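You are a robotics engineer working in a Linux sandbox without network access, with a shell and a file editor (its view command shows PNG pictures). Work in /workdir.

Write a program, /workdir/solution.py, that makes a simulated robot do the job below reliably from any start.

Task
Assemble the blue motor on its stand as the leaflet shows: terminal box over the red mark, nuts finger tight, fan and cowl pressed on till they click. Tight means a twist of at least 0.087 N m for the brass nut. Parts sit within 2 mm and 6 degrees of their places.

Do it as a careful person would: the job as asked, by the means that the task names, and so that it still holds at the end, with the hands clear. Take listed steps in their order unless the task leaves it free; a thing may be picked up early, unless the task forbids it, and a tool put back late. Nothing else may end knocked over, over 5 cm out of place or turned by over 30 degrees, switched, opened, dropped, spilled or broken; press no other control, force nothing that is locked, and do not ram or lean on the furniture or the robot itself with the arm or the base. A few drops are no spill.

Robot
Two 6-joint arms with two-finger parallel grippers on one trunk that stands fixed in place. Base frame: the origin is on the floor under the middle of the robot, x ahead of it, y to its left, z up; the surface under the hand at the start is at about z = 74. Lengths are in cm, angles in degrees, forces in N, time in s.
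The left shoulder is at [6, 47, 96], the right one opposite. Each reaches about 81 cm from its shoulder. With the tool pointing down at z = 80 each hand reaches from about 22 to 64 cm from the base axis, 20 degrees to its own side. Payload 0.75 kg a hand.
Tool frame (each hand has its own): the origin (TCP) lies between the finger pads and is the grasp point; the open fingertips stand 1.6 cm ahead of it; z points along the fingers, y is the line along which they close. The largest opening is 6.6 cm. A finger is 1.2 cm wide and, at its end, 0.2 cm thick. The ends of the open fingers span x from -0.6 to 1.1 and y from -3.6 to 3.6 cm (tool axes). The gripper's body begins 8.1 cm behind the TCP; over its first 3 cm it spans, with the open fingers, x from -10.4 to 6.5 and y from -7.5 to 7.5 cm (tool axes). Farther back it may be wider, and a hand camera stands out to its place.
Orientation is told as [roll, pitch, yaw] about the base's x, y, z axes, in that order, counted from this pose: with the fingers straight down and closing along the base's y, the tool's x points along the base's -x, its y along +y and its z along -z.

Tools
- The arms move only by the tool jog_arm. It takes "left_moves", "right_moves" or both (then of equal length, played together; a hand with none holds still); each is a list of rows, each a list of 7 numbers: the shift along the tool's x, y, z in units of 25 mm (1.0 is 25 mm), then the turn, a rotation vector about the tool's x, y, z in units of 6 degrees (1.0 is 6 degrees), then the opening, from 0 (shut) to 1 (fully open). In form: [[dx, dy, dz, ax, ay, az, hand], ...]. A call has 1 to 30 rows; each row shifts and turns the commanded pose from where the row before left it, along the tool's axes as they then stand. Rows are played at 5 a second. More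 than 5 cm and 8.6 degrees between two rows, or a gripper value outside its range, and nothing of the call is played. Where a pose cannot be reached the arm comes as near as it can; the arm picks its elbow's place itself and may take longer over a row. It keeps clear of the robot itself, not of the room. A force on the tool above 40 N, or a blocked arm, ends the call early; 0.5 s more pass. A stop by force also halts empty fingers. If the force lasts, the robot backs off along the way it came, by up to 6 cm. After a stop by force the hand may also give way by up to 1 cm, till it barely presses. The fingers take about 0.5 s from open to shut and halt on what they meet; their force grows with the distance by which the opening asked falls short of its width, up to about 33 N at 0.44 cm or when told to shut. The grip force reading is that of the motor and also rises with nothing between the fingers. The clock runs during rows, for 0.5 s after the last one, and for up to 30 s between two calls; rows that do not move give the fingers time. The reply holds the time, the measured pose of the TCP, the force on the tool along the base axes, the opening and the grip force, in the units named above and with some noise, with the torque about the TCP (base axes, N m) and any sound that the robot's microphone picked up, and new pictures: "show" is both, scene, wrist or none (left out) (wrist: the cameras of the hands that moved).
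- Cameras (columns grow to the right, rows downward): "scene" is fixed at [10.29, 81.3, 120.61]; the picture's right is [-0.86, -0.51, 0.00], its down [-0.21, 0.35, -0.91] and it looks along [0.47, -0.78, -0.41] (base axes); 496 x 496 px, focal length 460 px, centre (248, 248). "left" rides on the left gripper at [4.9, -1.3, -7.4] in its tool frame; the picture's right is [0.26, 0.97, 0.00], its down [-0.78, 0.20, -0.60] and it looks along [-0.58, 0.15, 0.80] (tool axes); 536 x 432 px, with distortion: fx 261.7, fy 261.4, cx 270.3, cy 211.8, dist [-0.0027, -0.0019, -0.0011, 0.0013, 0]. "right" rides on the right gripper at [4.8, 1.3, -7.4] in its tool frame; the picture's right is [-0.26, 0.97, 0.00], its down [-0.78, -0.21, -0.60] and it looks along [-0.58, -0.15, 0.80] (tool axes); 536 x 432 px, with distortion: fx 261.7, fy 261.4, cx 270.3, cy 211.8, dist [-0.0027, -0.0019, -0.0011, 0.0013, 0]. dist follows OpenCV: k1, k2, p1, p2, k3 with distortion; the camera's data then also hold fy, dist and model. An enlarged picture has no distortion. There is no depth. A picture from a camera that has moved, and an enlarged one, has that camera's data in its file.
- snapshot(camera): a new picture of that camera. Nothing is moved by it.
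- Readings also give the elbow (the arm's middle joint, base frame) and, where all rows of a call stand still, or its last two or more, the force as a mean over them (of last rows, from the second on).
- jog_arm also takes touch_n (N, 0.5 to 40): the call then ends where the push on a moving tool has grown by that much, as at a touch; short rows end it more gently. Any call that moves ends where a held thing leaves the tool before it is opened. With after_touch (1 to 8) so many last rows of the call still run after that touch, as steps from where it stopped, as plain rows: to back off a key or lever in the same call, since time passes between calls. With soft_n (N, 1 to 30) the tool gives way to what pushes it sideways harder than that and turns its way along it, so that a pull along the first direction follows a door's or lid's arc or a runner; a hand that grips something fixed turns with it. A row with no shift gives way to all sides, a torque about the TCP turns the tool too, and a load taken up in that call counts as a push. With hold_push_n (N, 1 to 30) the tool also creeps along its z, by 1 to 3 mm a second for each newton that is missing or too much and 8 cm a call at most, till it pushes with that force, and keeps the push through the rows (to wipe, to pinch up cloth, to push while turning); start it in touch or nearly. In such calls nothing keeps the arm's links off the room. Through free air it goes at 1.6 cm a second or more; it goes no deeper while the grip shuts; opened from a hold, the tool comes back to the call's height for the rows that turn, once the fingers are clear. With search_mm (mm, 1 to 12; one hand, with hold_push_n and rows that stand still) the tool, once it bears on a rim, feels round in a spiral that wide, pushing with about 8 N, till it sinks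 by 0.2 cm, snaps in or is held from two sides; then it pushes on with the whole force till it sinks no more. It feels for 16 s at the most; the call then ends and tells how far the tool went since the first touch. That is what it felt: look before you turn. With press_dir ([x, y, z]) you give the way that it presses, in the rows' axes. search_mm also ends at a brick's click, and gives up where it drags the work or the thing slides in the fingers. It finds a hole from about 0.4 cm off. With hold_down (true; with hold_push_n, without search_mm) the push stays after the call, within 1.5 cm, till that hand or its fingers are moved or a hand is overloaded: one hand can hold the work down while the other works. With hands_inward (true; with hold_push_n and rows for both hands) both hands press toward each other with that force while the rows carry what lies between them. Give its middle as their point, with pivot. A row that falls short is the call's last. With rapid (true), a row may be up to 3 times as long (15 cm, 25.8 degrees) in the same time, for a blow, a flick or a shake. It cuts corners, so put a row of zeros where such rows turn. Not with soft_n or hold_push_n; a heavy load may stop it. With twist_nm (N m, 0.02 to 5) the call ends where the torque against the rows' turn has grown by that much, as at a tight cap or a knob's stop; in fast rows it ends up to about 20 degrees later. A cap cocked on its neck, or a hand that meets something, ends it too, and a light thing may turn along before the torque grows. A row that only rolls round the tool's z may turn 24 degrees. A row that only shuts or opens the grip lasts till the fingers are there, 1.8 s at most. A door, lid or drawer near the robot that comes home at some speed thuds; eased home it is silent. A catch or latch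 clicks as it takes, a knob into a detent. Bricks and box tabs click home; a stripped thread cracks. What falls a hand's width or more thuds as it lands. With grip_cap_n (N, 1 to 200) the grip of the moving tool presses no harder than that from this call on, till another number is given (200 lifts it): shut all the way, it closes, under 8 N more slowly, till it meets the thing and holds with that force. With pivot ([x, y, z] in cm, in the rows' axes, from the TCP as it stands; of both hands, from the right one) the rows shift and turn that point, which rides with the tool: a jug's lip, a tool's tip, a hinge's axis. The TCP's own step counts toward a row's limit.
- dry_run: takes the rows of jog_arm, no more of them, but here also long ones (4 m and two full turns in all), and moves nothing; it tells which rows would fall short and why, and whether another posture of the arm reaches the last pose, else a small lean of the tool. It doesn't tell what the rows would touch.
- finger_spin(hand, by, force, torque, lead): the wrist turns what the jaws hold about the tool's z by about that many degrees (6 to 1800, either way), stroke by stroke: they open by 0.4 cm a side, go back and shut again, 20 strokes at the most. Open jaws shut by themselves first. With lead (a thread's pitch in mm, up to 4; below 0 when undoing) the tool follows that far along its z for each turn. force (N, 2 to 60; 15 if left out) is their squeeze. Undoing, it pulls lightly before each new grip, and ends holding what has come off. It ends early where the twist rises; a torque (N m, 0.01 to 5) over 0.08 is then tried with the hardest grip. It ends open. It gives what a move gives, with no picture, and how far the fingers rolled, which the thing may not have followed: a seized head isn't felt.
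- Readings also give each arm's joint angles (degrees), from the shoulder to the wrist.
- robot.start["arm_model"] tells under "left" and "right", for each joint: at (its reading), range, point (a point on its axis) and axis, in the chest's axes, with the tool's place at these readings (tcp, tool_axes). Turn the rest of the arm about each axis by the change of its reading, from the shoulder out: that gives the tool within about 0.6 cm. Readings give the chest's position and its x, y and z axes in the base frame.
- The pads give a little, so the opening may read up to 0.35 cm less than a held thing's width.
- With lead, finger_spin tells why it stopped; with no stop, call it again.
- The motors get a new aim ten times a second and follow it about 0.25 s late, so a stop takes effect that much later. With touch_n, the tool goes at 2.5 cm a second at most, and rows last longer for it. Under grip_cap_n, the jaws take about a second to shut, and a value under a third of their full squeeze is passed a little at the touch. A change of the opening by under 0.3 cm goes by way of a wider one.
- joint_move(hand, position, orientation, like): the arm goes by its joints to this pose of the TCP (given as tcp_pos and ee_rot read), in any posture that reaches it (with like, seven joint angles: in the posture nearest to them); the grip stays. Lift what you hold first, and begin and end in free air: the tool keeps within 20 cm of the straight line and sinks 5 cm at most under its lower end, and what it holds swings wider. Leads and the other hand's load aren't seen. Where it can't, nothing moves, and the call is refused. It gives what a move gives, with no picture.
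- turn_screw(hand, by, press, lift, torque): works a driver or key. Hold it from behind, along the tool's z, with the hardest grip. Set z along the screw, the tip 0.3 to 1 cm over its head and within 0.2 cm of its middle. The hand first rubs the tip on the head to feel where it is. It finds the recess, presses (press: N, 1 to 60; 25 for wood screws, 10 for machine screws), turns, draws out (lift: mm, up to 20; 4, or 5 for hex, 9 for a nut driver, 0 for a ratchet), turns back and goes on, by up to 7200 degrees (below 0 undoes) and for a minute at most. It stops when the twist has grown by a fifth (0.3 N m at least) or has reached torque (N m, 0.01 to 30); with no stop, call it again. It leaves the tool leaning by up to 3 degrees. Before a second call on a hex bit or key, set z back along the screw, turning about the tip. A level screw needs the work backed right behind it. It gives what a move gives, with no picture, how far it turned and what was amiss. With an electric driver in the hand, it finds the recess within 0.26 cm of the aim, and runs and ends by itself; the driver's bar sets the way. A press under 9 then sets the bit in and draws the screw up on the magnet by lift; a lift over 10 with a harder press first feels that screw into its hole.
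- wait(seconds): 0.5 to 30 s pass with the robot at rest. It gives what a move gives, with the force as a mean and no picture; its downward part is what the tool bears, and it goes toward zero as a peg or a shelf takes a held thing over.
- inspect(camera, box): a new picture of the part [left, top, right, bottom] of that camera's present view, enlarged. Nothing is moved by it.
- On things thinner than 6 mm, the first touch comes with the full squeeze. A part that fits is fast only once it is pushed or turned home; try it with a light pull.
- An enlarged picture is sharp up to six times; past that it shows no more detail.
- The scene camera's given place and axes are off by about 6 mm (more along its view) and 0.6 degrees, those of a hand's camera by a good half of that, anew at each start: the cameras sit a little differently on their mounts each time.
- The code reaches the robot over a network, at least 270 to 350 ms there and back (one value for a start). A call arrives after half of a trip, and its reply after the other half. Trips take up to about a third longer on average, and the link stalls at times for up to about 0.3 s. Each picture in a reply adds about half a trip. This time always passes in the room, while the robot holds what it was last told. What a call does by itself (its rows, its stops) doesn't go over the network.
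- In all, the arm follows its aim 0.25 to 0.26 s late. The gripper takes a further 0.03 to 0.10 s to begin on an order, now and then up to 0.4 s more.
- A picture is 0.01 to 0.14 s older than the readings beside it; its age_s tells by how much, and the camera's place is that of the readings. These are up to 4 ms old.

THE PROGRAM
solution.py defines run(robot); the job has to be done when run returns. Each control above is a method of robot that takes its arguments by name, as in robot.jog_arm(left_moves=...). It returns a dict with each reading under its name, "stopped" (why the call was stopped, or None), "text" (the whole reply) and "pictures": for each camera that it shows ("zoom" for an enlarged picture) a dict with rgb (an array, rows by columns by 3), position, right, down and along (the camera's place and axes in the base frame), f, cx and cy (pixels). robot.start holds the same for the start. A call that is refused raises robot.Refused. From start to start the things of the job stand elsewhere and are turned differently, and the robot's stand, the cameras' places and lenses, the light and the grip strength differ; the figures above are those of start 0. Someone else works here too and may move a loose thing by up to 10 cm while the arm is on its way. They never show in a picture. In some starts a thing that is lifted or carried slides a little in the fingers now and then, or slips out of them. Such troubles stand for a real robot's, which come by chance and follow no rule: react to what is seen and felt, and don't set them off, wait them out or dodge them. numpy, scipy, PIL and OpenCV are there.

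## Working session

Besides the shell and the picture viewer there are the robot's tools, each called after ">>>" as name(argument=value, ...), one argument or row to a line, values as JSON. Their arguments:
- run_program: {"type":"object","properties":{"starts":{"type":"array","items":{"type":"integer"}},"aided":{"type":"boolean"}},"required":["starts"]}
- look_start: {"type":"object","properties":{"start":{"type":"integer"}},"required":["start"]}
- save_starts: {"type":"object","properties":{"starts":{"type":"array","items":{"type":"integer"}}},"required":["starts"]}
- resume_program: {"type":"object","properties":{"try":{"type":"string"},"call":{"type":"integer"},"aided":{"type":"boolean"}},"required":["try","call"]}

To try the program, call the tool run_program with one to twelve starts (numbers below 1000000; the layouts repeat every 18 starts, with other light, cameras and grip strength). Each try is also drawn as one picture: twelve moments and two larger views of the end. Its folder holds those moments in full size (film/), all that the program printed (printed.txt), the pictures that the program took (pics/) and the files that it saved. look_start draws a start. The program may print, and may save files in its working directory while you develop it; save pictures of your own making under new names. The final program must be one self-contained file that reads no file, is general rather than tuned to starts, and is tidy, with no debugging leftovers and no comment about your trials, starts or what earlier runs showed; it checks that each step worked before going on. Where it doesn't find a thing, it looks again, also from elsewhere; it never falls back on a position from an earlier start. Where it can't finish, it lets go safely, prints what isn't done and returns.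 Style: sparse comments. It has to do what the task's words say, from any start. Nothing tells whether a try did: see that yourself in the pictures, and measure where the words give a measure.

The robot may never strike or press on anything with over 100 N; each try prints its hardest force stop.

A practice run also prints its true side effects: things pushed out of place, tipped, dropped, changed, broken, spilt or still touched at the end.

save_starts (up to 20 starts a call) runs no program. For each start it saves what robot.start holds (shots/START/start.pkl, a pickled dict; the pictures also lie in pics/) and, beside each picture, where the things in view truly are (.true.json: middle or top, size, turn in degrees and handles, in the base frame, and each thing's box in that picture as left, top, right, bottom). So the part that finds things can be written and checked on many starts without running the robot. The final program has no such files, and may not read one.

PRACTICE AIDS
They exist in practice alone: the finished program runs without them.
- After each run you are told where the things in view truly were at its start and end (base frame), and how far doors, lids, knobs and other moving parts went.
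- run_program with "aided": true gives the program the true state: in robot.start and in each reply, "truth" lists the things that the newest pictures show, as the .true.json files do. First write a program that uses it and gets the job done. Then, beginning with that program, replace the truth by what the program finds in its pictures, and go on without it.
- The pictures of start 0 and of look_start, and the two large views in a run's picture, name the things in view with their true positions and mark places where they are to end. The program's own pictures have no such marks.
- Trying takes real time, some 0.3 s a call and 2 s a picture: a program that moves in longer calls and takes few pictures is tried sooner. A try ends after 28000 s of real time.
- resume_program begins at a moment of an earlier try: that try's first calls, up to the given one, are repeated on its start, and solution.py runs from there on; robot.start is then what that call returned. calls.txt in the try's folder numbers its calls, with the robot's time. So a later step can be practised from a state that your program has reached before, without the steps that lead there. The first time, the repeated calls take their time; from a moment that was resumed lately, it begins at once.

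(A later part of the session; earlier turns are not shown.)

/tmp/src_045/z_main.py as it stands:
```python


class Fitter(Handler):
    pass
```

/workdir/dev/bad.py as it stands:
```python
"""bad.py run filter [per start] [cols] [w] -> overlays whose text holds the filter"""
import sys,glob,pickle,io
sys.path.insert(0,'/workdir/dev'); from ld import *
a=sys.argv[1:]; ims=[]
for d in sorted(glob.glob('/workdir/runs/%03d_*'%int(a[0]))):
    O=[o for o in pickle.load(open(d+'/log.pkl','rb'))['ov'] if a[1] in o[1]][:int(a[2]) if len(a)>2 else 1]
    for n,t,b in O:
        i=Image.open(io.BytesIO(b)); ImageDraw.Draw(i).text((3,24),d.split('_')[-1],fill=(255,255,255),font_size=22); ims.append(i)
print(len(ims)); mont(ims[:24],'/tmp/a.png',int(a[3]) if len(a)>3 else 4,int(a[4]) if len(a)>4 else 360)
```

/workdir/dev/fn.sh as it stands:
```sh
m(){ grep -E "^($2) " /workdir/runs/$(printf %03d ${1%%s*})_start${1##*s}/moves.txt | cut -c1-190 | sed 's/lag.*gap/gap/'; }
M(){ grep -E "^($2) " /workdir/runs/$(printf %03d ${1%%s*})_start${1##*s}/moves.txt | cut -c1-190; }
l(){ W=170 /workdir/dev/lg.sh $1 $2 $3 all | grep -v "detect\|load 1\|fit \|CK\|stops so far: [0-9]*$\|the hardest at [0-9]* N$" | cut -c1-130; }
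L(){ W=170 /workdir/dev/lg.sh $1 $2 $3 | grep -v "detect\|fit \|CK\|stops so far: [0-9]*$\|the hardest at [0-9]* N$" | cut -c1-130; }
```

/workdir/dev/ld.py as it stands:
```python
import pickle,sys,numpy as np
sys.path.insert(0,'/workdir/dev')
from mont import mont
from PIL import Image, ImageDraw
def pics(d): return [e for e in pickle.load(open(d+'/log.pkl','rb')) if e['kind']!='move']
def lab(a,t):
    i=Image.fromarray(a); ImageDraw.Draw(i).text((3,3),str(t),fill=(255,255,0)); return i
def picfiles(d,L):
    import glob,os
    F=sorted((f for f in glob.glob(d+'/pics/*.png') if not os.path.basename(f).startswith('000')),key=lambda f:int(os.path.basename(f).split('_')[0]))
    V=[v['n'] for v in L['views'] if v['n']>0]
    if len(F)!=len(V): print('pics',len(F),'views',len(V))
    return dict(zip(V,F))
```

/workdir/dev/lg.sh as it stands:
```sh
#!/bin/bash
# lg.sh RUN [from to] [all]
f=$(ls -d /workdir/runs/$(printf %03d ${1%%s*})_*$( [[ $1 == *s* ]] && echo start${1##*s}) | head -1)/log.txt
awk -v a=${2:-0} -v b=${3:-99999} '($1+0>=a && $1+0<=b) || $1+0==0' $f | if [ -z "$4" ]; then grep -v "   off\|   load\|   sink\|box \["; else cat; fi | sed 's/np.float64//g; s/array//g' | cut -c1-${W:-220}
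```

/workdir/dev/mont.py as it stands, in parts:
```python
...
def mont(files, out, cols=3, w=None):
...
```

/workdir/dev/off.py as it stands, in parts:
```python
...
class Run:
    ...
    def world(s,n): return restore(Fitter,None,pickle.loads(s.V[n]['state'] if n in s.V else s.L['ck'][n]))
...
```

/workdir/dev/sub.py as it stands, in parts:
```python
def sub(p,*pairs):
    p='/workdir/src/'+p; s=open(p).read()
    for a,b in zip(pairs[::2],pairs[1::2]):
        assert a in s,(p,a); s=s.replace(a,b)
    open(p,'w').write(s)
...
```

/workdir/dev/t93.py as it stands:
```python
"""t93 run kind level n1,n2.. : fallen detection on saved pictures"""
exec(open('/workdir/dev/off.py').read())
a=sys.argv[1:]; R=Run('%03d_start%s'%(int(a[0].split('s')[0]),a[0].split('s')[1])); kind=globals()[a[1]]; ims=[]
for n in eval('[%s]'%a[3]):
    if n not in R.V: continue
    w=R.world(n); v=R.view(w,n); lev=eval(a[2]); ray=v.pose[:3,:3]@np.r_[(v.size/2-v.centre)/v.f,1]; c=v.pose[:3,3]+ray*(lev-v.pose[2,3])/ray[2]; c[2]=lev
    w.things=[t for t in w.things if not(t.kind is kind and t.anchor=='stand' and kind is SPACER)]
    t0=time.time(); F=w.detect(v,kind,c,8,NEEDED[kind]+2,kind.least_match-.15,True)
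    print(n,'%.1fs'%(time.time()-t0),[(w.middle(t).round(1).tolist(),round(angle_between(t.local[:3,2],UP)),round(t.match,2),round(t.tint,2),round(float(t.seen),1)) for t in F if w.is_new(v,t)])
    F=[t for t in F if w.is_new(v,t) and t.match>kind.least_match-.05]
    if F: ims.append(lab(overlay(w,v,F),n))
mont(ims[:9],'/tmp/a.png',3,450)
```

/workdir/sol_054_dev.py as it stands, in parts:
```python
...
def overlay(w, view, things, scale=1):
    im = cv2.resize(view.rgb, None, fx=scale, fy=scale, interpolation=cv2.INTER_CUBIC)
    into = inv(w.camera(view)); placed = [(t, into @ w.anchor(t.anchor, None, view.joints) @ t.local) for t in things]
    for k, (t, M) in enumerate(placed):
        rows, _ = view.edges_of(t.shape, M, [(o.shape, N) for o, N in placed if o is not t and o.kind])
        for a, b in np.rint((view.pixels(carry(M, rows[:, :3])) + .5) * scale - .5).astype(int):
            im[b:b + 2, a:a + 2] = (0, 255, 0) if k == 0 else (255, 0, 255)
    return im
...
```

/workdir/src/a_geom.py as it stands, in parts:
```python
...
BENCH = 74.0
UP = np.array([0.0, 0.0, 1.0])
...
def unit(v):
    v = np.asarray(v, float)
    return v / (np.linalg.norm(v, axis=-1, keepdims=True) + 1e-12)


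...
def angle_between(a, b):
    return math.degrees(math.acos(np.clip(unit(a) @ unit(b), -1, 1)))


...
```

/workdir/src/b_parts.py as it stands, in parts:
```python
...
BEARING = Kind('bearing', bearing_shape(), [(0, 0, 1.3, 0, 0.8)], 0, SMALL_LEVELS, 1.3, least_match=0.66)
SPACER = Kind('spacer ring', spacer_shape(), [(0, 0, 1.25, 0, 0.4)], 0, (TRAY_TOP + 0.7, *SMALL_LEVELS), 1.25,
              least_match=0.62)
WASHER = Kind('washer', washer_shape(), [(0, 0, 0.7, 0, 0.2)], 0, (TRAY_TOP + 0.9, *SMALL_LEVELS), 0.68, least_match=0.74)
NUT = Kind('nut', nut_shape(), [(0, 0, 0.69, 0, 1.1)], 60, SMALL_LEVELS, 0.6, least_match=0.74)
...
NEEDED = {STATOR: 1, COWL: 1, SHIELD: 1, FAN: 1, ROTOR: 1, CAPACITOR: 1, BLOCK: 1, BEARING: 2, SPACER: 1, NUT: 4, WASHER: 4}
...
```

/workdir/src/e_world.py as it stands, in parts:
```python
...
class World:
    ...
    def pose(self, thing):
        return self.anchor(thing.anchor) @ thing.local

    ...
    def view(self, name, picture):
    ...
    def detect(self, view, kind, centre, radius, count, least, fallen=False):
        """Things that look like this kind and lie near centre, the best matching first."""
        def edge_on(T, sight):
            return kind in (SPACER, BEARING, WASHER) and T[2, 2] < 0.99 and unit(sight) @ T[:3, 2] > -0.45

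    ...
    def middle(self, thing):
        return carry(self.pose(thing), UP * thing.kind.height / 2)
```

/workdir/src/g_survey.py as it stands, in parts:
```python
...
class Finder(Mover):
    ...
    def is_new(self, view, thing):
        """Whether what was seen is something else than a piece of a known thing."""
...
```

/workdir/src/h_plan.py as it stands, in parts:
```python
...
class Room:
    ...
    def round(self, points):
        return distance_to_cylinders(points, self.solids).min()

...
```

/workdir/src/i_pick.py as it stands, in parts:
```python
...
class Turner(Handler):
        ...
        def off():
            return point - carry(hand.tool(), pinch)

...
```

```bash
cd /workdir; cat src/z_main.py
```

```text
# ---------------------------------------------------------------- the job

STEPS = [Seat(SPACER, 0, 0.87, 0.75), Seat(BEARING, 0.4, 0.47, 0.22), Seat(ROTOR, -3.4, 4.6), Seat(STATOR, 0, 8.05, 0.8),
         Seat(BEARING, 6.37, 3.73, 0.1), Seat(SHIELD, 6.38, 2.7),
         *[Seat(WASHER, 7.2, 0.83, 0.3, rod) for rod in sorted(RODS)], *[Seat(NUT, 7.4, 0.62, 0.3, rod) for rod in RODS],
         Seat(FAN, 8.42, 1.7), Seat(COWL, 7.1, 1.7), Seat(CAPACITOR, 1.5, 2.0, 0, CUP)]


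class Fitter(Turner):
    """Puts the parts on in the leaflet's order and checks each."""

    def thread_washer(self, hand, seat):
        """Lowers a washer by sight till the rod stands in its hole."""
        washer = hand.load
        sight = unit(self.middle(washer) - carry(hand.tool(), hand.eye()[:3, 3]))[:2]
        hand.shut()  # held gently it would tip over on the rod; held hard all the way it would creep out
        for _ in range(16):
            self.see_load(hand, self.middle(washer), 3.2)
            off, tilt = self.off_seat(seat, washer), norm(self.pose(washer)[:2, 2])
            aside = off[:2] - 0.19 * norm(sight) * sight  # seen from low down it seems further off than it is
            log('   thread', np.r_[aside, off[2]], math.degrees(math.asin(tilt)), washer.match, hand.force[2])
            if off[2] + 0.2 * tilt < 0.52 or tilt > 0.5:
                break
            hand.slide(np.r_[-0.7 * aside, -0.14 * (norm(aside) < 0.1 and hand.force[2] < 7)])
        return off[2] < 0.68 and tilt < 0.45 and norm(aside) < 0.2

    def insert(self, hand, seat):
        """Gets the load onto its guides and down to where it is let go; False if it sticks on the way."""
        thing, clicks, snaps = hand.load, hand.clicks, seat.kind in (FAN, COWL)
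        drop = seat.let_go(inv(thing.local))
        if seat.kind is SPACER:
            # The ring swings in the fingers when it is pushed; let go right over its pocket, it finds its way.
            off = self.off_seat(seat, thing)
            log('down', off, drop)
            return off[2] < seat.entry + 0.4 and norm(off[:2]) < 0.08
        self.let_down(hand, seat, max(drop, seat.entry - 0.3), 5, True)
        for radius in (0.15, 0.25, 0.35, 0):
            self.let_down(hand, seat, drop or -0.5, 11 if snaps else 6)
            if snaps and hand.clicks > clicks:
                return True
            if self.off_seat(seat, thing)[2] < drop + 0.5:
                self.see_load(hand, self.middle(thing), thing.kind.span + 2)
                log('down', self.off_seat(seat, thing), drop)
                if self.off_seat(seat, thing)[2] < drop + (0.5 if snaps else 0.2):
                    return True
            if radius:
                hand.stir(radius * (1 + hand.grip.point[2] / 10))
        return False

    def put_on(self, hand, seat):
        thing = hand.load
        for _ in range(3):
            turn = self.bring(hand, seat)
            checkpoint(self, 'hover')
            if {NUT: self.start_nut, WASHER: self.thread_washer}.get(seat.kind, self.insert)(hand, seat):
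                self.release(hand, 'stand', frame(seat.point + UP * seat.entry * (seat.kind is NUT), rot_z(turn)))
                return
            hand.rise(seat.entry + 2.3 - self.off_seat(seat, thing)[2])
        raise Trouble(f'the {seat.kind.name} does not go on')

    def round_rod(self, view, washer):
        """Whether a washer is round its rod; halfway down will do, as the nut takes it along."""
        def fitted(shift, doubt, shape=None):
            twin = Thing(WASHER, 'stand', washer.local @ shift, doubt, shape)
            self.fit(view, [twin, self.stand], learn=False)()
            return twin

        self.fit(view, [t for t in self.motor() if t is not washer])()
        level = max(fitted(frame(UP * hang), spread(0.05, 0.03 + hang / 8, 0.7 + 6 * hang, 1)).match
                    for hang in (0, 0.2, 0.35, 0.5))
        leaning = max((fitted(frame(R=rot_z(side)) @ frame([0.28, 0, 0.53], rot_y(48)), spread(0.12, 0.08, 12, 12))
                       for side in range(0, 360, 45)), key=lambda twin: twin.match)
        bare = fitted(np.eye(4), spread(0.02, 0.02, 0.1, 1), lug_hole_shape()).match
        log('SITS washer 0', level, leaning.match, bare)
        if leaning.match > max(0.7, level + 0.15) and bare < 0.85:
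            washer.anchor, washer.local, washer.match = 'bench', self.pose(leaning), 1
            raise Trouble('a washer has slid off the tip and leans on its rod')
        return level > max(0.6, leaning.match + 0.03) and bare < 0.55

    def sits(self, hand, thing):
        """Whether a part is seen in its seat and, if it is to click, has done so."""
        view = self.look(hand.name, self.middle(thing), thing.kind.span + 2)
        if thing.kind is WASHER:
            return self.round_rod(view, thing)
        twin = Thing(thing.kind, 'stand', thing.local, spread(0.05, 0.03, 0.7, 1))
        accept = self.fit(view, [twin] + [t for t in self.motor() if t is not thing])
        log('SITS', thing.kind.name, 0, twin.match, twin.tint, twin.seen)
        if twin.match > (0.66 if thing.kind.span < 2 else 0.42) and twin.tint > 0.4:
            accept()
            return sum(h.clicks for h in self.hands.values()) >= {FAN: 1, COWL: 2}.get(thing.kind, -9)
        keep(self, view, [twin], 'NOT SEATED')
        return False

    def press_home(self, hand, seat):
        """Presses and rubs a part that has not gone home with the fingertips."""
        top, clicks = self.seat_pose(seat, 0, seat.kind.height)[:3, 3], hand.clicks
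        snaps = seat.kind in (FAN, COWL)
        hand.set_gap(max(0.85, GRIPS[seat.kind][0].width - 0.8))
        hand.home_in(END, frame(top + UP * 1.3, hand.tool()[:3, :3]) @ frame(-END), 0.12)
        for radius in (0.3, 0.45, 0):
            hand.sink(END, top - UP * 0.4 * snaps, 15 if snaps else 3.5, True)
            if hand.clicks > clicks or carry(hand.tool(), END)[2] < top[2] + 0.1 or not radius:
                break
            hand.stir(radius)
        hand.rise(2.5)

    def check(self, thing, seat):
        """Makes sure of a part that has been put on. One that has fallen off is taken up again."""
        hand = min(self.hands.values(), key=lambda h: norm(h.tool()[:3, 3] - self.middle(thing)))
        above = hand.tool()
        for presses in range(1 if seat.kind in (ROTOR, STATOR, WASHER) else 3):
            if presses:
                self.travel(hand, above)
                self.press_home(hand, seat)
            if self.sits(hand, thing):
                return
            self.face(hand, self.middle(thing), 20, 10, 30)
            if self.sits(hand, thing):
                return
        self.lose(thing)
        if self.recover(seat.kind):
            raise Trouble(f'the {seat.kind.name} has fallen off')
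        self.things.append(thing)
        raise Trouble(f'the {seat.kind.name} is not seen in its place', 5)

    def carry_on(self, thing, seat):
        """Takes a thing one leg further on its way; returns the hand if that now holds it for its seat."""
        if thing.kind is STATOR:
            legs, in_way = self.sliding_plan(thing, seat)
            plan, path = legs[0]
            log('legs', [(p.hand.name, P[-1][:2, 3], round(heading(P[-1][:, 0]))) for p, P in legs], [t.kind.name for t in in_way])
            if in_way:
                thing, plan = in_way[0], self.aside(in_way[0], [T for _, poses in legs for T in poses])
            elif len(legs) > 1:
                return self.drag(plan.hand, thing, plan.grip, plan.grasp, path)
        else:
            plan = self.plan(thing, seat)
        log('plan', thing.kind.name, plan.cost, plan.hand.name, angle_between(plan.grasp[:3, 2], -UP), plan.seat.point)
        self.take_up(plan.hand, thing, plan.grip, plan.grasp)
        return plan.hand if plan.seat is seat else self.set_down(plan.hand, plan.seat)

    def holder(self, seat, keep_hold):
        """The hand that still holds the part for a seat. Any other load is set down, or noted as lost."""
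        for hand in filter(lambda hand: hand.load, self.hands.values()):
            thing, slipped = hand.load, hand.gap < hand.grip.width - 0.45
            wanted, room = thing.kind is seat.kind, Room(self, self.seat_pose(seat)[:3, 3], thing, 0.2)
            if wanted and slipped and norm(self.off_seat(seat, thing)[:2]) < 1.5:
                self.release(hand, 'stand', frame(seat.point, rot_z(seat.turns[0])))  # it may be on its guides
            elif hand.gap < SHUT:
                hand.load = None
                self.lose(thing)
                self.recover(thing.kind, 3)
            elif wanted and keep_hold and not slipped and self.best_turn(hand, seat, inv(thing.local), hand.gap, room)[0] < math.inf:
                return hand
            else:
                if thing.kind.span < 2:  # it swings back level as it lands; if it is caught edgeways, it is let go aslant
                    thing.local = frame(R=rot([25 * slipped, 0, 0])) @ hand.taken
                self.set_down(hand, self.nearest_stop(hand))
        return None

    def occupant(self, seat):
        return next((t for t in self.motor() if t.kind is seat.kind and norm(t.local[:3, 3] - seat.point) < 1), None)

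    def mount(self, seat, keep_hold):
        for _ in range(9):
            hand, thing = self.holder(seat, keep_hold), self.occupant(seat)
            if thing:
                return self.tighten(thing, seat) if seat.kind is NUT else self.check(thing, seat)
            hand = hand or self.carry_on(self.loose(seat.kind), seat)
            if hand:
                self.put_on(hand, seat)
            checkpoint(self, 'leg')
        raise Trouble(f'the {seat.kind.name} does not get to the stand')

    def finish(self):
        failures = 0
        while self.done < len(STEPS):
            checkpoint(self, f'step {self.done} {STEPS[self.done].kind.name}')
            try:
                self.mount(STEPS[self.done], keep_hold=failures % 2)
                self.done, self.tried, failures = self.done + 1, [], 0
            except Trouble as trouble:
                log('TROUBLE', trouble)
                failures += trouble.gravity
                if failures > 9:
                    raise

    def leave(self):
        with suppress(Trouble):
            self.holder(STEPS[0], keep_hold=False)
        for hand in self.hands.values():
            with suppress(Trouble):
                if hand.load:
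                    hand.sink(END, np.r_[hand.tool()[:2, 3], BENCH], 4)
                hand.load = None
                hand.set_gap(hand.gap + 1.5)
                self.park(hand)


def run(robot):
    fitter = Fitter(robot)
    try:
        fitter.find_stand()
        fitter.survey()
        fitter.finish()
        print('The motor is assembled.')
    except Trouble as trouble:
        print(f'Stopped: {trouble}. Not done:', ', '.join(seat.kind.name for seat in STEPS[fitter.done:]))
    fitter.leave()
```

```bash
cd /workdir; . dev/fn.sh; L 61s209 110 145 | cut -c1-170 | head -70; python dev/t93.py 61s209 SPACER 'LEDGES[1]' '*range(128,145)' 2>&1 | tail -20
```

```text
111 SITS spacer ring 0 0.29 0.04 0.60
123 SITS spacer ring 0 0.24 0.04 0.70
127 SITS spacer ring 0 0.30 0.04 0.61
  File "solution.py", line 2352, in run
    experiment(r, w)
    ~~~~~~~~~~^^^^^^
  File "solution.py", line 2363, in experiment
    try: w.finish()
         ~~~~~~~~^^
  File "solution.py", line 2220, in finish
    self.mount(STEPS[self.done], keep_hold=failures % 2)
    ~~~~~~~~~~^^^^^^^^^^^^^^^^^^^^^^^^^^^^^^^^^^^^^^^^^^
  File "solution.py", line 2208, in mount
    return self.tighten(thing, seat) if seat.kind is NUT else self.check(thing, seat)
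                                                              ~~~~~~~~~~^^^^^^^^^^^^^
  File "solution.py", line 2164, in check
    raise Trouble(f'the {seat.kind.name} is not seen in its place', 5)
<run_path>.Trouble: the spacer ring is not seen in its place

129 0.3s [([51.5, 14.8, 78.3], 0, 0.59, 0.62, 1.0)]
130 0.4s []
131 0.3s [([51.6, 14.8, 78.0], 0, 0.63, 0.69, 1.0)]
134 0.3s []
135 0.3s []
138 0.3s [([51.7, 14.7, 78.1], 0, 0.56, 0.62, 1.0)]
139 0.3s [([51.6, 14.7, 78.2], 0, 0.52, 0.62, 1.0)]
140 0.3s []
141 0.3s [([51.7, 14.7, 78.1], 0, 0.58, 0.62, 1.0)]
142 0.3s []
143 0.3s [([51.6, 14.7, 78.3], 0, 0.48, 0.62, 1.0)]
```

```bash
cd /workdir; cat src/e_world.py
```

```text
# ---------------------------------------------------------------- what is where

# Unknowns of an arm: joint offsets, camera mount, sag, and play that differs from pose to pose.
PLAY_DOUBT = np.array([0.04, 0.05, 0.07, 0.1, 0.1, 0.1])
ARM_DOUBT = np.r_[1, 0.7, 0.7, 3, 1.5, 3, [0.35] * 3, [0.35] * 3, 0.25, 0.25, 0.4, PLAY_DOUBT]
SLOT = {'left': slice(0, 21), 'right': slice(21, 42), 'scene': slice(42, 48), 'stand': slice(48, 54)}


class World:
    """Estimates the errors of arms and cameras together with the poses of the things that they see."""

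    def __init__(self, robot):
        self.robot = robot
        self.x = np.zeros(54)
        self.cov = np.diag(np.r_[ARM_DOUBT, ARM_DOUBT, [0.7] * 3, [0.6] * 3, 3, 3, 0.03, 0.01, 0.01, 4] ** 2)
        self.hands = {name: Hand(robot, name, self.x[SLOT[name]]) for name in ('left', 'right')}
        self.stand_guess = np.eye(4)
        self.stand = Thing(STAND, 'stand', np.eye(4))
        self.things, self.trays, self.bench = [], [], None
        self.lost_at, self.tried, self.done = {}, [], 0
        self.lenses = {name: View(picture).lens() for name, picture in robot.start['pictures'].items()}

    def anchor(self, name, x=None, joints=None):
        x = self.x if x is None else x
        if name == 'bench':
            return np.eye(4)
        if name == 'stand':
            return nudged(self.stand_guess, x[SLOT[name]])
        return self.hands[name].tool(joints and joints[name], x[SLOT[name]])

    def pose(self, thing):
        return self.anchor(thing.anchor) @ thing.local

    def camera(self, view, x=None):
        x = self.x if x is None else x
        if view.name == 'scene':
            return nudged(view.read, x[SLOT['scene']])
        return self.anchor(view.name, x, view.joints) @ self.hands[view.name].eye(x[SLOT[view.name]])

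    def motor(self):
        return [self.stand] + [t for t in self.things if t.anchor == 'stand']

    def guides(self):
        """The motor for close views. The parts round the rods have some play, so the rods' own ends are drawn in full."""
        if not any(t.kind is SHIELD for t in self.motor()):
            return self.motor()
        for thing in self.motor():
            if thing.kind in (STATOR, SHIELD):
                thing.doubt = spread(0.004, 0, 0, 0.3)
        return self.motor() + [Thing(None, 'stand', np.eye(4), shape=ROD_ENDS)]

    def fingers(self, hand):
        return [Thing(None, hand.name, frame([0, side * hand.gap / 2, 0]), spread(0.01, 0.01, 0.1, 0.1), shape)
                for side, shape in FINGERTIPS.items()]

    def forget_play(self, hand, scale=1.0):
        at = np.arange(54)[SLOT[hand.name]][15:]
        self.x[at] = self.cov[at] = self.cov[:, at] = 0
        self.cov[at, at] = (PLAY_DOUBT * scale) ** 2

    def view(self, name, picture):
        view = View(picture)
        view.name, view.joints = name, {n: hand.q for n, hand in self.hands.items()}
        if name in self.hands:
            hand = self.hands[name]
            hand.q = view.joints[name] = hand.joints_at(view.read @ inv(hand.mount), hand.q)
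            for side in (-1, 1):
                corners = np.array([[(x, side * (y + hand.gap / 2), z) for x in (x0, x1) for y in (y0, y1)]
                                    for z, x0, x1, y0, y1 in FINGER])
                uv = view.pixels(carry(inv(hand.eye()), corners))
                for a, b in zip(uv, uv[1:]):
                    cv2.fillConvexPoly(view.free, cv2.convexHull(np.r_[a, b].astype(np.int32)), 0)
            view.free = cv2.erode(view.free, np.ones((2 * int(1.5 + view.f / 250) + 1,) * 2, np.uint8))
        view.pose = self.camera(view)
        return view

    def look(self, name, point=None, radius=None):
        """A new picture, enlarged round a point if one is given."""
        if point is None:
            return self.view(name, self.robot.snapshot(camera=name)['pictures'][name])
        f, centre, size, pose = self.lenses[name]
        if name in self.hands:
            pose = self.hands[name].tool() @ self.hands[name].eye()
        local = carry(inv(pose), point)
        scale = f / max(local[2], 1)
        half = size * np.clip(radius * scale / size[1], 1 / 12, 0.49)
        middle = np.clip(centre + local[:2] * scale, half, size - half)
        box = [int(round(v)) for v in (*(middle - half), *(middle + half))]
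        return self.view(name, self.robot.inspect(camera=name, box=box)['pictures']['zoom'])

    def fit(self, view, things, learn=True, search=0.0, start=None):
        """Draws the things' edges onto those of the picture and leaves on each how well it then matches.

        The first thing is sought up to `search` cm away. Returns a function that makes the outcome the new belief.
        """
        loose = [t for t in things if t.doubt is not None]
        slots = {t: slice(54 + 6 * i, 60 + 6 * i) for i, t in enumerate(loose)}
        cov = block_diag(self.cov if learn else np.eye(54) * 1e-10, *[t.doubt + np.eye(6) * 1e-10 for t in loose])
        prior = np.linalg.inv(cov)
        d = np.zeros(len(cov))
        if start is not None:
            d[:54] = start

        def anchors(x):
            into = inv(self.camera(view, x))
            return {name: into @ self.anchor(name, x, view.joints) for name in {t.anchor for t in things}}

        def poses():
            at = anchors(self.x + d[:54])
            return [at[t.anchor] @ (nudged(t.local, d[slots[t]]) if t in slots else t.local) for t in things]

        base = anchors(self.x)
        drift = {name: np.zeros((6, len(d))) for name in base}
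        for name in ({view.name} | set(base)) & set(SLOT) if learn else ():
            for i in range(54)[SLOT[name]]:
                for key, moved in anchors(self.x + 0.01 * np.eye(54)[i]).items():
                    drift[key][:, i] = gap_to(np.eye(4), moved @ inv(base[key])) * 100
        levers = []
        for t, M in zip(things, poses()):
            lever = drift[t.anchor].copy()
            if t in slots:
                R = base[t.anchor][:3, :3]
                lever[:, slots[t]] = np.block([[R, np.radians(np.cross(M[:3, 3], R.T)).T], [0 * R, R]])
            levers.append(lever)

        def outlines():
            placed = list(zip(things, poses()))
            return [view.edges_of(t.shape, M, [(o.shape, N) for o, N in placed if o is not t and o.kind])
                    for t, M in placed]

        seen = outlines()
        if search and len(seen[0][0]) > 10:
            M, rows = poses()[0], seen[0][0]
            middle = carry(M, rows[:, :3].mean(0))
            grid = np.array([(x, y, 0) for x in range(-15, 16) for y in range(-15, 16)]) * search / 15
            score = view.likeness(rows, M, grid, max(1.5, search / 15 * view.f / middle[2]))
            shift = grid[np.argmax(score * (1 - 0.1 * (grid ** 2).sum(1) / search ** 2))]
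            across = np.c_[np.eye(2), -middle[:2] / middle[2]]
            J = np.c_[across, np.radians(np.cross(middle, across))] @ levers[0]
            d += cov @ J.T @ np.linalg.solve(J @ cov @ J.T + 1e-6 * np.eye(2), shift[:2])
        for turn, width in enumerate((5, 5, 4, 3, 3, 2, 2, 1.5, 1.2, 1.2)):
            if turn == 5 or (search and turn == 0):
                seen = outlines()
            H, b = prior.copy(), -prior @ d
            for t, M, lever, (rows, share) in zip(things, poses(), levers, seen):
                t.match, t.seen = 0.0, share
                if len(rows) < 8:
                    continue
                local = carry(M, rows[:, :3])
                normals = view.normals(local, rows[:, 3:6] @ M[:3, :3].T)
                scale = view.f / local[:, 2]
                sigma = np.hypot(width, 0.008 * width * scale)
                offsets, strength = view.edges_across(view.pixels(local), normals, int(2.3 * sigma.mean()) + 1)
                pull = strength * np.exp(-0.5 * (offsets / sigma[:, None]) ** 2)
                total = pull.sum(1) + 1e-9
                weight = rows[:, 9] * total / (total + 0.25) / (3 * sigma ** 2)
                g = np.c_[normals, -(normals * local[:, :2]).sum(1) / local[:, 2]] * scale[:, None]
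                J = np.c_[g, np.radians(np.cross(local, g))]
                H += lever.T @ (J.T @ (J * weight[:, None])) @ lever
                b += lever.T @ (J.T @ (weight * (pull * offsets).sum(1) / total))
                t.match = float(np.average(np.minimum(2 * pull.max(1), 1), weights=rows[:, 9]))
            d += np.linalg.solve(H, b)
        for t, M in zip(things, poses()):
            t.tint = float(view.tint(t.shape, M)[0])

        def accept():
            after = np.linalg.inv(H)
            if learn:
                self.x += d[:54]
                self.cov = (after[:54, :54] + after[:54, :54].T) / 2
                view.pose = self.camera(view)
            for thing, slot in slots.items():
                thing.local, thing.doubt = nudged(thing.local, d[slot]), after[slot, slot]
        return accept

    def find_box(self, view, stator, margin=0.0):
        """Turns the stator's model by quarters till its box and cup lie on their edges."""
        scores = [margin, 0, 0, 0]
        for k in range(4):
            M = inv(view.pose) @ self.pose(stator) @ frame(R=rot_z(90 * k))
            rows = view.edges_of(stator.shape, M)[0]
            rows = rows[np.abs(rows[:, :2]).max(1) > 4.5]
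            rows[:, 9] = 1
            if len(rows):
                blur = max(1, 0.07 * view.f / M[2, 3])
                scores[k] += view.likeness(rows, M, np.zeros((1, 3)), blur)[0] * len(rows) / (len(rows) + 10)
        log('box', np.array(scores))
        stator.local = stator.local @ frame(R=rot_z(90 * np.argmax(scores)))

    def detect(self, view, kind, centre, radius, count, least, fallen=False):
        """Things that look like this kind and lie near centre, the best matching first."""
        def edge_on(T, sight):
            return kind in (SPACER, BEARING, WASHER) and T[2, 2] < 0.99 and unit(sight) @ T[:3, 2] > -0.45

        level = centre[2] if centre[2] in LEDGES else kind.levels[0]
        period = 90 if kind is STATOR else kind.period
        turns = np.arange(0, period, 25 / kind.radius ** 0.7 if kind is not NUT else 15) if period else [0]
        rests = [frame(UP * level, rot_z(a)) for a in turns]
        for tilt in ((22, 45, 68, 90) if kind.span < 2 else (90,)) * (fallen and kind.lying > 0):
            tilted = frame(np.array([-kind.height / 2, 0, kind.lying]) * math.sin(math.radians(tilt)), rot_y(tilt))
            rests += [frame(UP * level, rot_z(a)) @ tilted for a in np.arange(0, 360, 1800 / tilt / kind.span ** 0.5)]
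        step = float(np.clip(0.16 * kind.span ** 0.6, 0.15, 0.4))
        found = []
        rests = [T for T in rests if not edge_on(T, centre - view.pose[:3, 3])]
        for T in view.candidates(kind.shape, rests, centre, radius, step, 2 * count + 3):
            thing = Thing(kind, 'bench', T)
            thing.doubt = spread(0.5, 0.12 if len(kind.levels) == 1 else 0.4, 12 if thing.leans() else 0.3, 8)
            self.fit(view, [thing], learn=False)()
            thing.sight = view.pose[:3, 3] - self.middle(thing)
            if thing.match > least and thing.tint > 0.45 and thing.seen > 0.5 and not edge_on(thing.local, thing.sight):
                found.append(thing)
        best = []
        for thing in sorted(found, key=lambda t: 0.05 * t.leans() - t.match):
            if all(norm(self.middle(thing) - self.middle(other)) > 1.3 * kind.radius for other in best):
                best.append(thing)
        return best[:count]

    def middle(self, thing):
        return carry(self.pose(thing), UP * thing.kind.height / 2)
```

```bash
cd /workdir; python dev/raw.py 61s209 129,131,134,138 2>&1 | tail -3; cat dev/raw.py | head -20
```

```text
"""raw.py run n1,n2 [cols] [w] [crop] -> raw pictures"""
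import sys,glob,pickle
sys.path.insert(0,'/workdir/dev'); from ld import *
a=sys.argv[1:]; d=glob.glob('/workdir/runs/%03d_*%s'%(int(a[0].split('s')[0]),'start'+a[0].split('s')[1] if 's' in a[0] else ''))[0]; L=pickle.load(open(d+'/log.pkl','rb')); F=picfiles(d,L)
ims=[]
for n in map(int,a[1].split(',')):
    im=np.array(Image.open(F[n]).convert('RGB')); im=(255*(im/255.)**.7).astype(np.uint8)
    if len(a)>4:
        c=float(a[4]); H,W=im.shape[:2]; im=im[int(H*(1-c)/2):int(H*(1+c)/2),int(W*(1-c)/2):int(W*(1+c)/2)].copy()
    ims.append(lab(im,n))
mont(ims,'/tmp/a.png',int(a[2]) if len(a)>2 else 3,int(a[3]) if len(a)>3 else 450)
```

View /tmp/a.png

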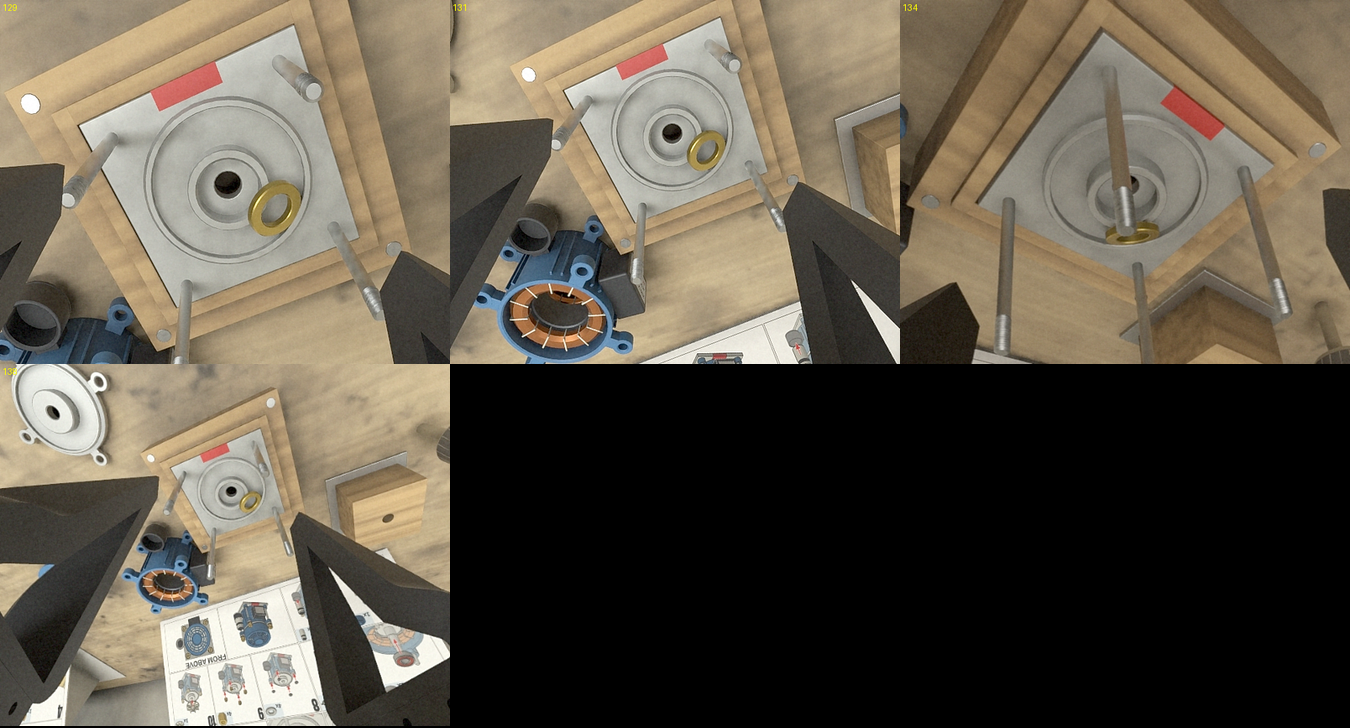

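```bash
cd /workdir; python - <<'E'
exec(open('/workdir/dev/sub.py').read())
sub('e_world.py',"unit(sight) @ T[:3, 2] > -0.45","unit(sight) @ T[:3, 2] < 0.45","edge_on(T, centre - view.pose[:3, 3])","edge_on(T, view.pose[:3, 3] - centre)")
E
python build.py; python dev/t93.py 61s209 SPACER 'LEDGES[1]' '*range(128,145)' 2>&1 | tail -20; ls -t dev/*.py | head -8; cat dev/t94.py 2>/dev/null | head -30
```

```text
2359 lines
129 0.4s [([51.3, 14.8, 78.7], 30, 0.92, 0.98, 1.0)]
130 0.3s [([51.2, 14.8, 78.8], 31, 0.85, 0.98, 1.0)]
131 0.2s [([51.1, 14.8, 79.0], 31, 0.93, 0.98, 1.0)]
134 0.2s []
135 0.2s []
138 0.2s [([51.3, 14.7, 78.6], 28, 0.81, 0.86, 1.0)]
139 0.2s [([51.4, 14.7, 78.6], 29, 0.94, 0.98, 1.0)]
140 0.2s []
141 0.2s [([51.2, 14.7, 78.8], 30, 0.95, 0.98, 1.0)]
142 0.2s [([51.3, 14.7, 78.6], 30, 0.92, 0.98, 0.9)]
143 0.2s [([51.4, 14.7, 78.6], 29, 0.92, 0.98, 1.0)]
dev/x31.py
dev/t93.py
dev/x40.py
dev/t92.py
dev/t91.py
dev/t90.py
dev/t89.py
dev/t88.py
```

```bash
cd /workdir; cat dev/t92.py; cat dev/t90.py | head -30; cat dev/off.py
```

```text
exec(open('/workdir/dev/off.py').read())
import re
rows=[]
for d in sorted(glob.glob('/workdir/runs/05[457]_*')):
    R=Run(os.path.basename(d)); txt=open(d+'/log.txt').read().split('\n'); pl=None; out=[]
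    for l in txt:
        if m:=re.match(r'\d+ plan (\w+) \S+ (\w)\w+ (\d+)',l): pl=(m[2],int(m[3])) if m[1]=='washer' else None
        if m:=re.match(r'\d+    off \[(.*?)\]',l): off=np.array(m[1].split(),float)
        if pl and (m:=re.match(r'(\d+) gap',l)): o=off
        if pl and (m:=re.match(r'(\d+) === CK hover',l)):
            w=R.world(int(m[1])); h=[h for h in w.hands.values() if h.load][0]
            low=-carry(inv(h.load.local),FINGER_POINTS[:6])[:,2].min(); low0=-carry(inv(h.taken),FINGER_POINTS[:6])[:,2].min()
            c=carry(h.load.local,UP*.1)
            rows.append((pl[1],o[2],low0,low,c[0],c[2],pl[0]=='r')); pl=None
rows=np.array(rows)
for lo,hi in ((0,5),(5,13),(13,22),(22,33),(33,50)):
    r=rows[(rows[:,0]>=lo)&(rows[:,0]<hi)]; print(lo,hi,len(r),'mean',r.mean(0),'sd',r.std(0)[1:6],'low range',r[:,3].min().round(2),r[:,3].max().round(2),'zmax',r[:,5].max().round(2))
print(rows[rows[:,0]>=25])
import pickle,sys,numpy as np
np.set_printoptions(precision=3,suppress=True)
for f in sys.argv[1:]:
    O=pickle.load(open('/tmp/rep_%s.pkl'%f,'rb')); F=np.array([s[-1] for n,s in O if s[-1,7]<.53 and abs(s[-1,4])<4])
    print(f,'shield',np.mean([s[0,9] for n,s in O]).round(2))
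    for lo,hi in((0,6),(6,22),(22,50)):
        k=(F[:,8]>=lo)&(F[:,8]<hi); print('  L',lo,k.sum(),'new',F[k,1:4].mean(0),F[k,1:3].std(0),'old',F[k,5:8].mean(0),F[k,5:7].std(0))
    for n,s in O:
        k=np.nonzero(np.abs(s[:,4]-s[0,4])>3.5)[0]
        if len(k): print('   ',n[-3:],int(s[k[0],0]),'L%d'%s[0,8],*['(%d,%d,%d t%d)'%(*(100*r[1:4]),r[4]) for r in s[k[0]-1:k[0]+1]],'old (%d,%d,%d)'%tuple(100*s[k[0],5:8]))
"""offline replay helpers"""
import glob,pickle,time,os,sys
for _f in sorted(glob.glob('/workdir/src/*.py'))+['/workdir/dev/hooks.py']: exec(compile(open(_f).read(),_f,'exec'))
sys.path.insert(0,'/workdir/dev')
from ld import lab,mont,Image,picfiles
def log(*a): pass
class Run:
    def __init__(s,name):
        s.d=glob.glob('/workdir/runs/'+name)[0]; s.L=pickle.load(open(s.d+'/log.pkl','rb')); s.V={v['n']:v for v in s.L['views']}; s.F=picfiles(s.d,s.L)
    def world(s,n): return restore(Fitter,None,pickle.loads(s.V[n]['state'] if n in s.V else s.L['ck'][n]))
    def view(s,w,n):
        e=s.V[n]; st=pickle.loads(e['state'])
        for k,h in w.hands.items(): h.q,h.gap=st['hands'][k]['q'],st['hands'][k]['gap']
        f=s.F[n]; v=w.view(e['name'],dict(e['pic'],rgb=np.array(Image.open(f).convert('RGB')))); v.n=n; return v
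def truth_of(s):
    import re
    blk=open('/workdir/truth_all.txt').read().split('--- ')[1:][s%18]; out=[]
    for l in blk.strip().split('\n')[1:]:
        a=[eval(t) for t in re.findall(r'\[[^\]]*\]',l)]; out.append((l.split('[')[0].strip(),np.array(a[0]),float(l.split(']')[2].split()[0])))
    return out
class Fake: pass
def fresh(s):
    r=Fake(); r.start=pickle.load(open(f'/workdir/shots/{s}/start.pkl','rb')); return Fitter(r)
```

```bash
cd /workdir; cat > dev/t94.py <<'E'
exec(open('/workdir/dev/off.py').read())
ims=[];cnt=0
for name in sys.argv[1:]:
    R=Run(name)
    ns=[n for n in R.V if n>100]
    wide=[]
    for n in ns:
        e=R.V[n]; f=e['pic']['f']
        if 400<f<950: wide.append(n)
    for n in wide[::max(1,len(wide)//45)]:
        w=R.world(n)
        if any(h.load for h in w.hands.values()): continue
        v=R.view(w,n); cnt+=1
        for kind in (WASHER,SPACER,BEARING,NUT):
            lev=BENCH; ray=v.pose[:3,:3]@np.r_[(v.size/2-v.centre)/v.f,1]; c=v.pose[:3,3]+ray*(lev-v.pose[2,3])/ray[2]; c[2]=lev
            F=[t for t in w.detect(v,kind,c,8,NEEDED[kind]+2,kind.least_match-.15,True) if w.is_new(v,t) and t.match>kind.least_match-.05]
            if F:
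                print(name,n,kind.name,[(w.middle(t).round(1).tolist(),round(angle_between(t.local[:3,2],UP)),round(t.match,2),round(t.tint,2)) for t in F],kind.least_match)
                ims.append(lab(overlay(w,v,F),n))
print(cnt)
if ims: mont(ims[:9],'/tmp/a.png',3,450)
E
timeout 550 python dev/t94.py 057_start213 061_start209 2>&1 | tail -30
```

```text
061_start209 131 spacer ring [([51.5, 14.7, 77.9], 28, 0.86, 0.98)] 0.62
061_start209 139 spacer ring [([51.7, 14.6, 77.9], 27, 0.84, 0.98)] 0.62
061_start209 169 spacer ring [([36.9, 30.6, 76.1], 22, 0.85, 0.6)] 0.62
061_start209 201 washer [([73.1, -5.6, 76.5], 44, 0.74, 0.51)] 0.74
061_start209 388 washer [([73.7, 19.2, 76.5], 74, 0.7, 0.95)] 0.74
100
```

View /tmp/a.png

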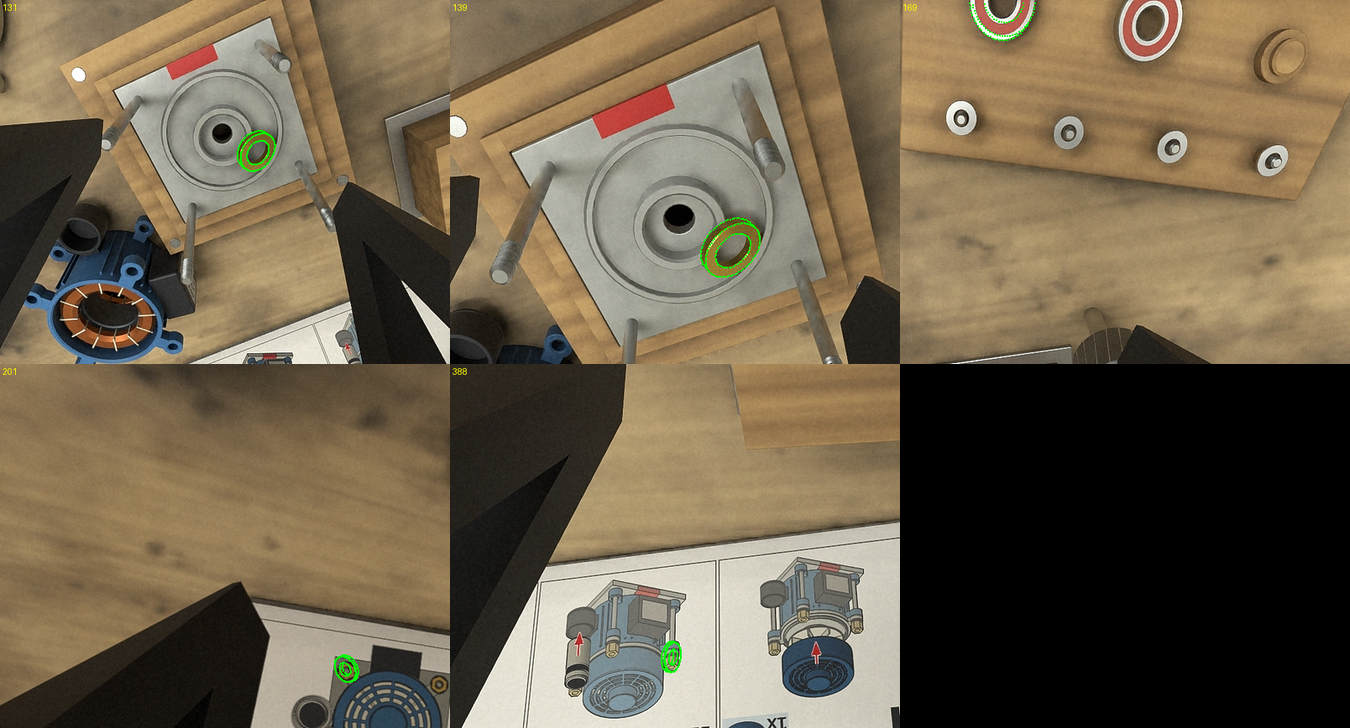

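```bash
cd /workdir; python dev/bad.py 57 "NOT SEEN" | tail -15
```

```text
9
```

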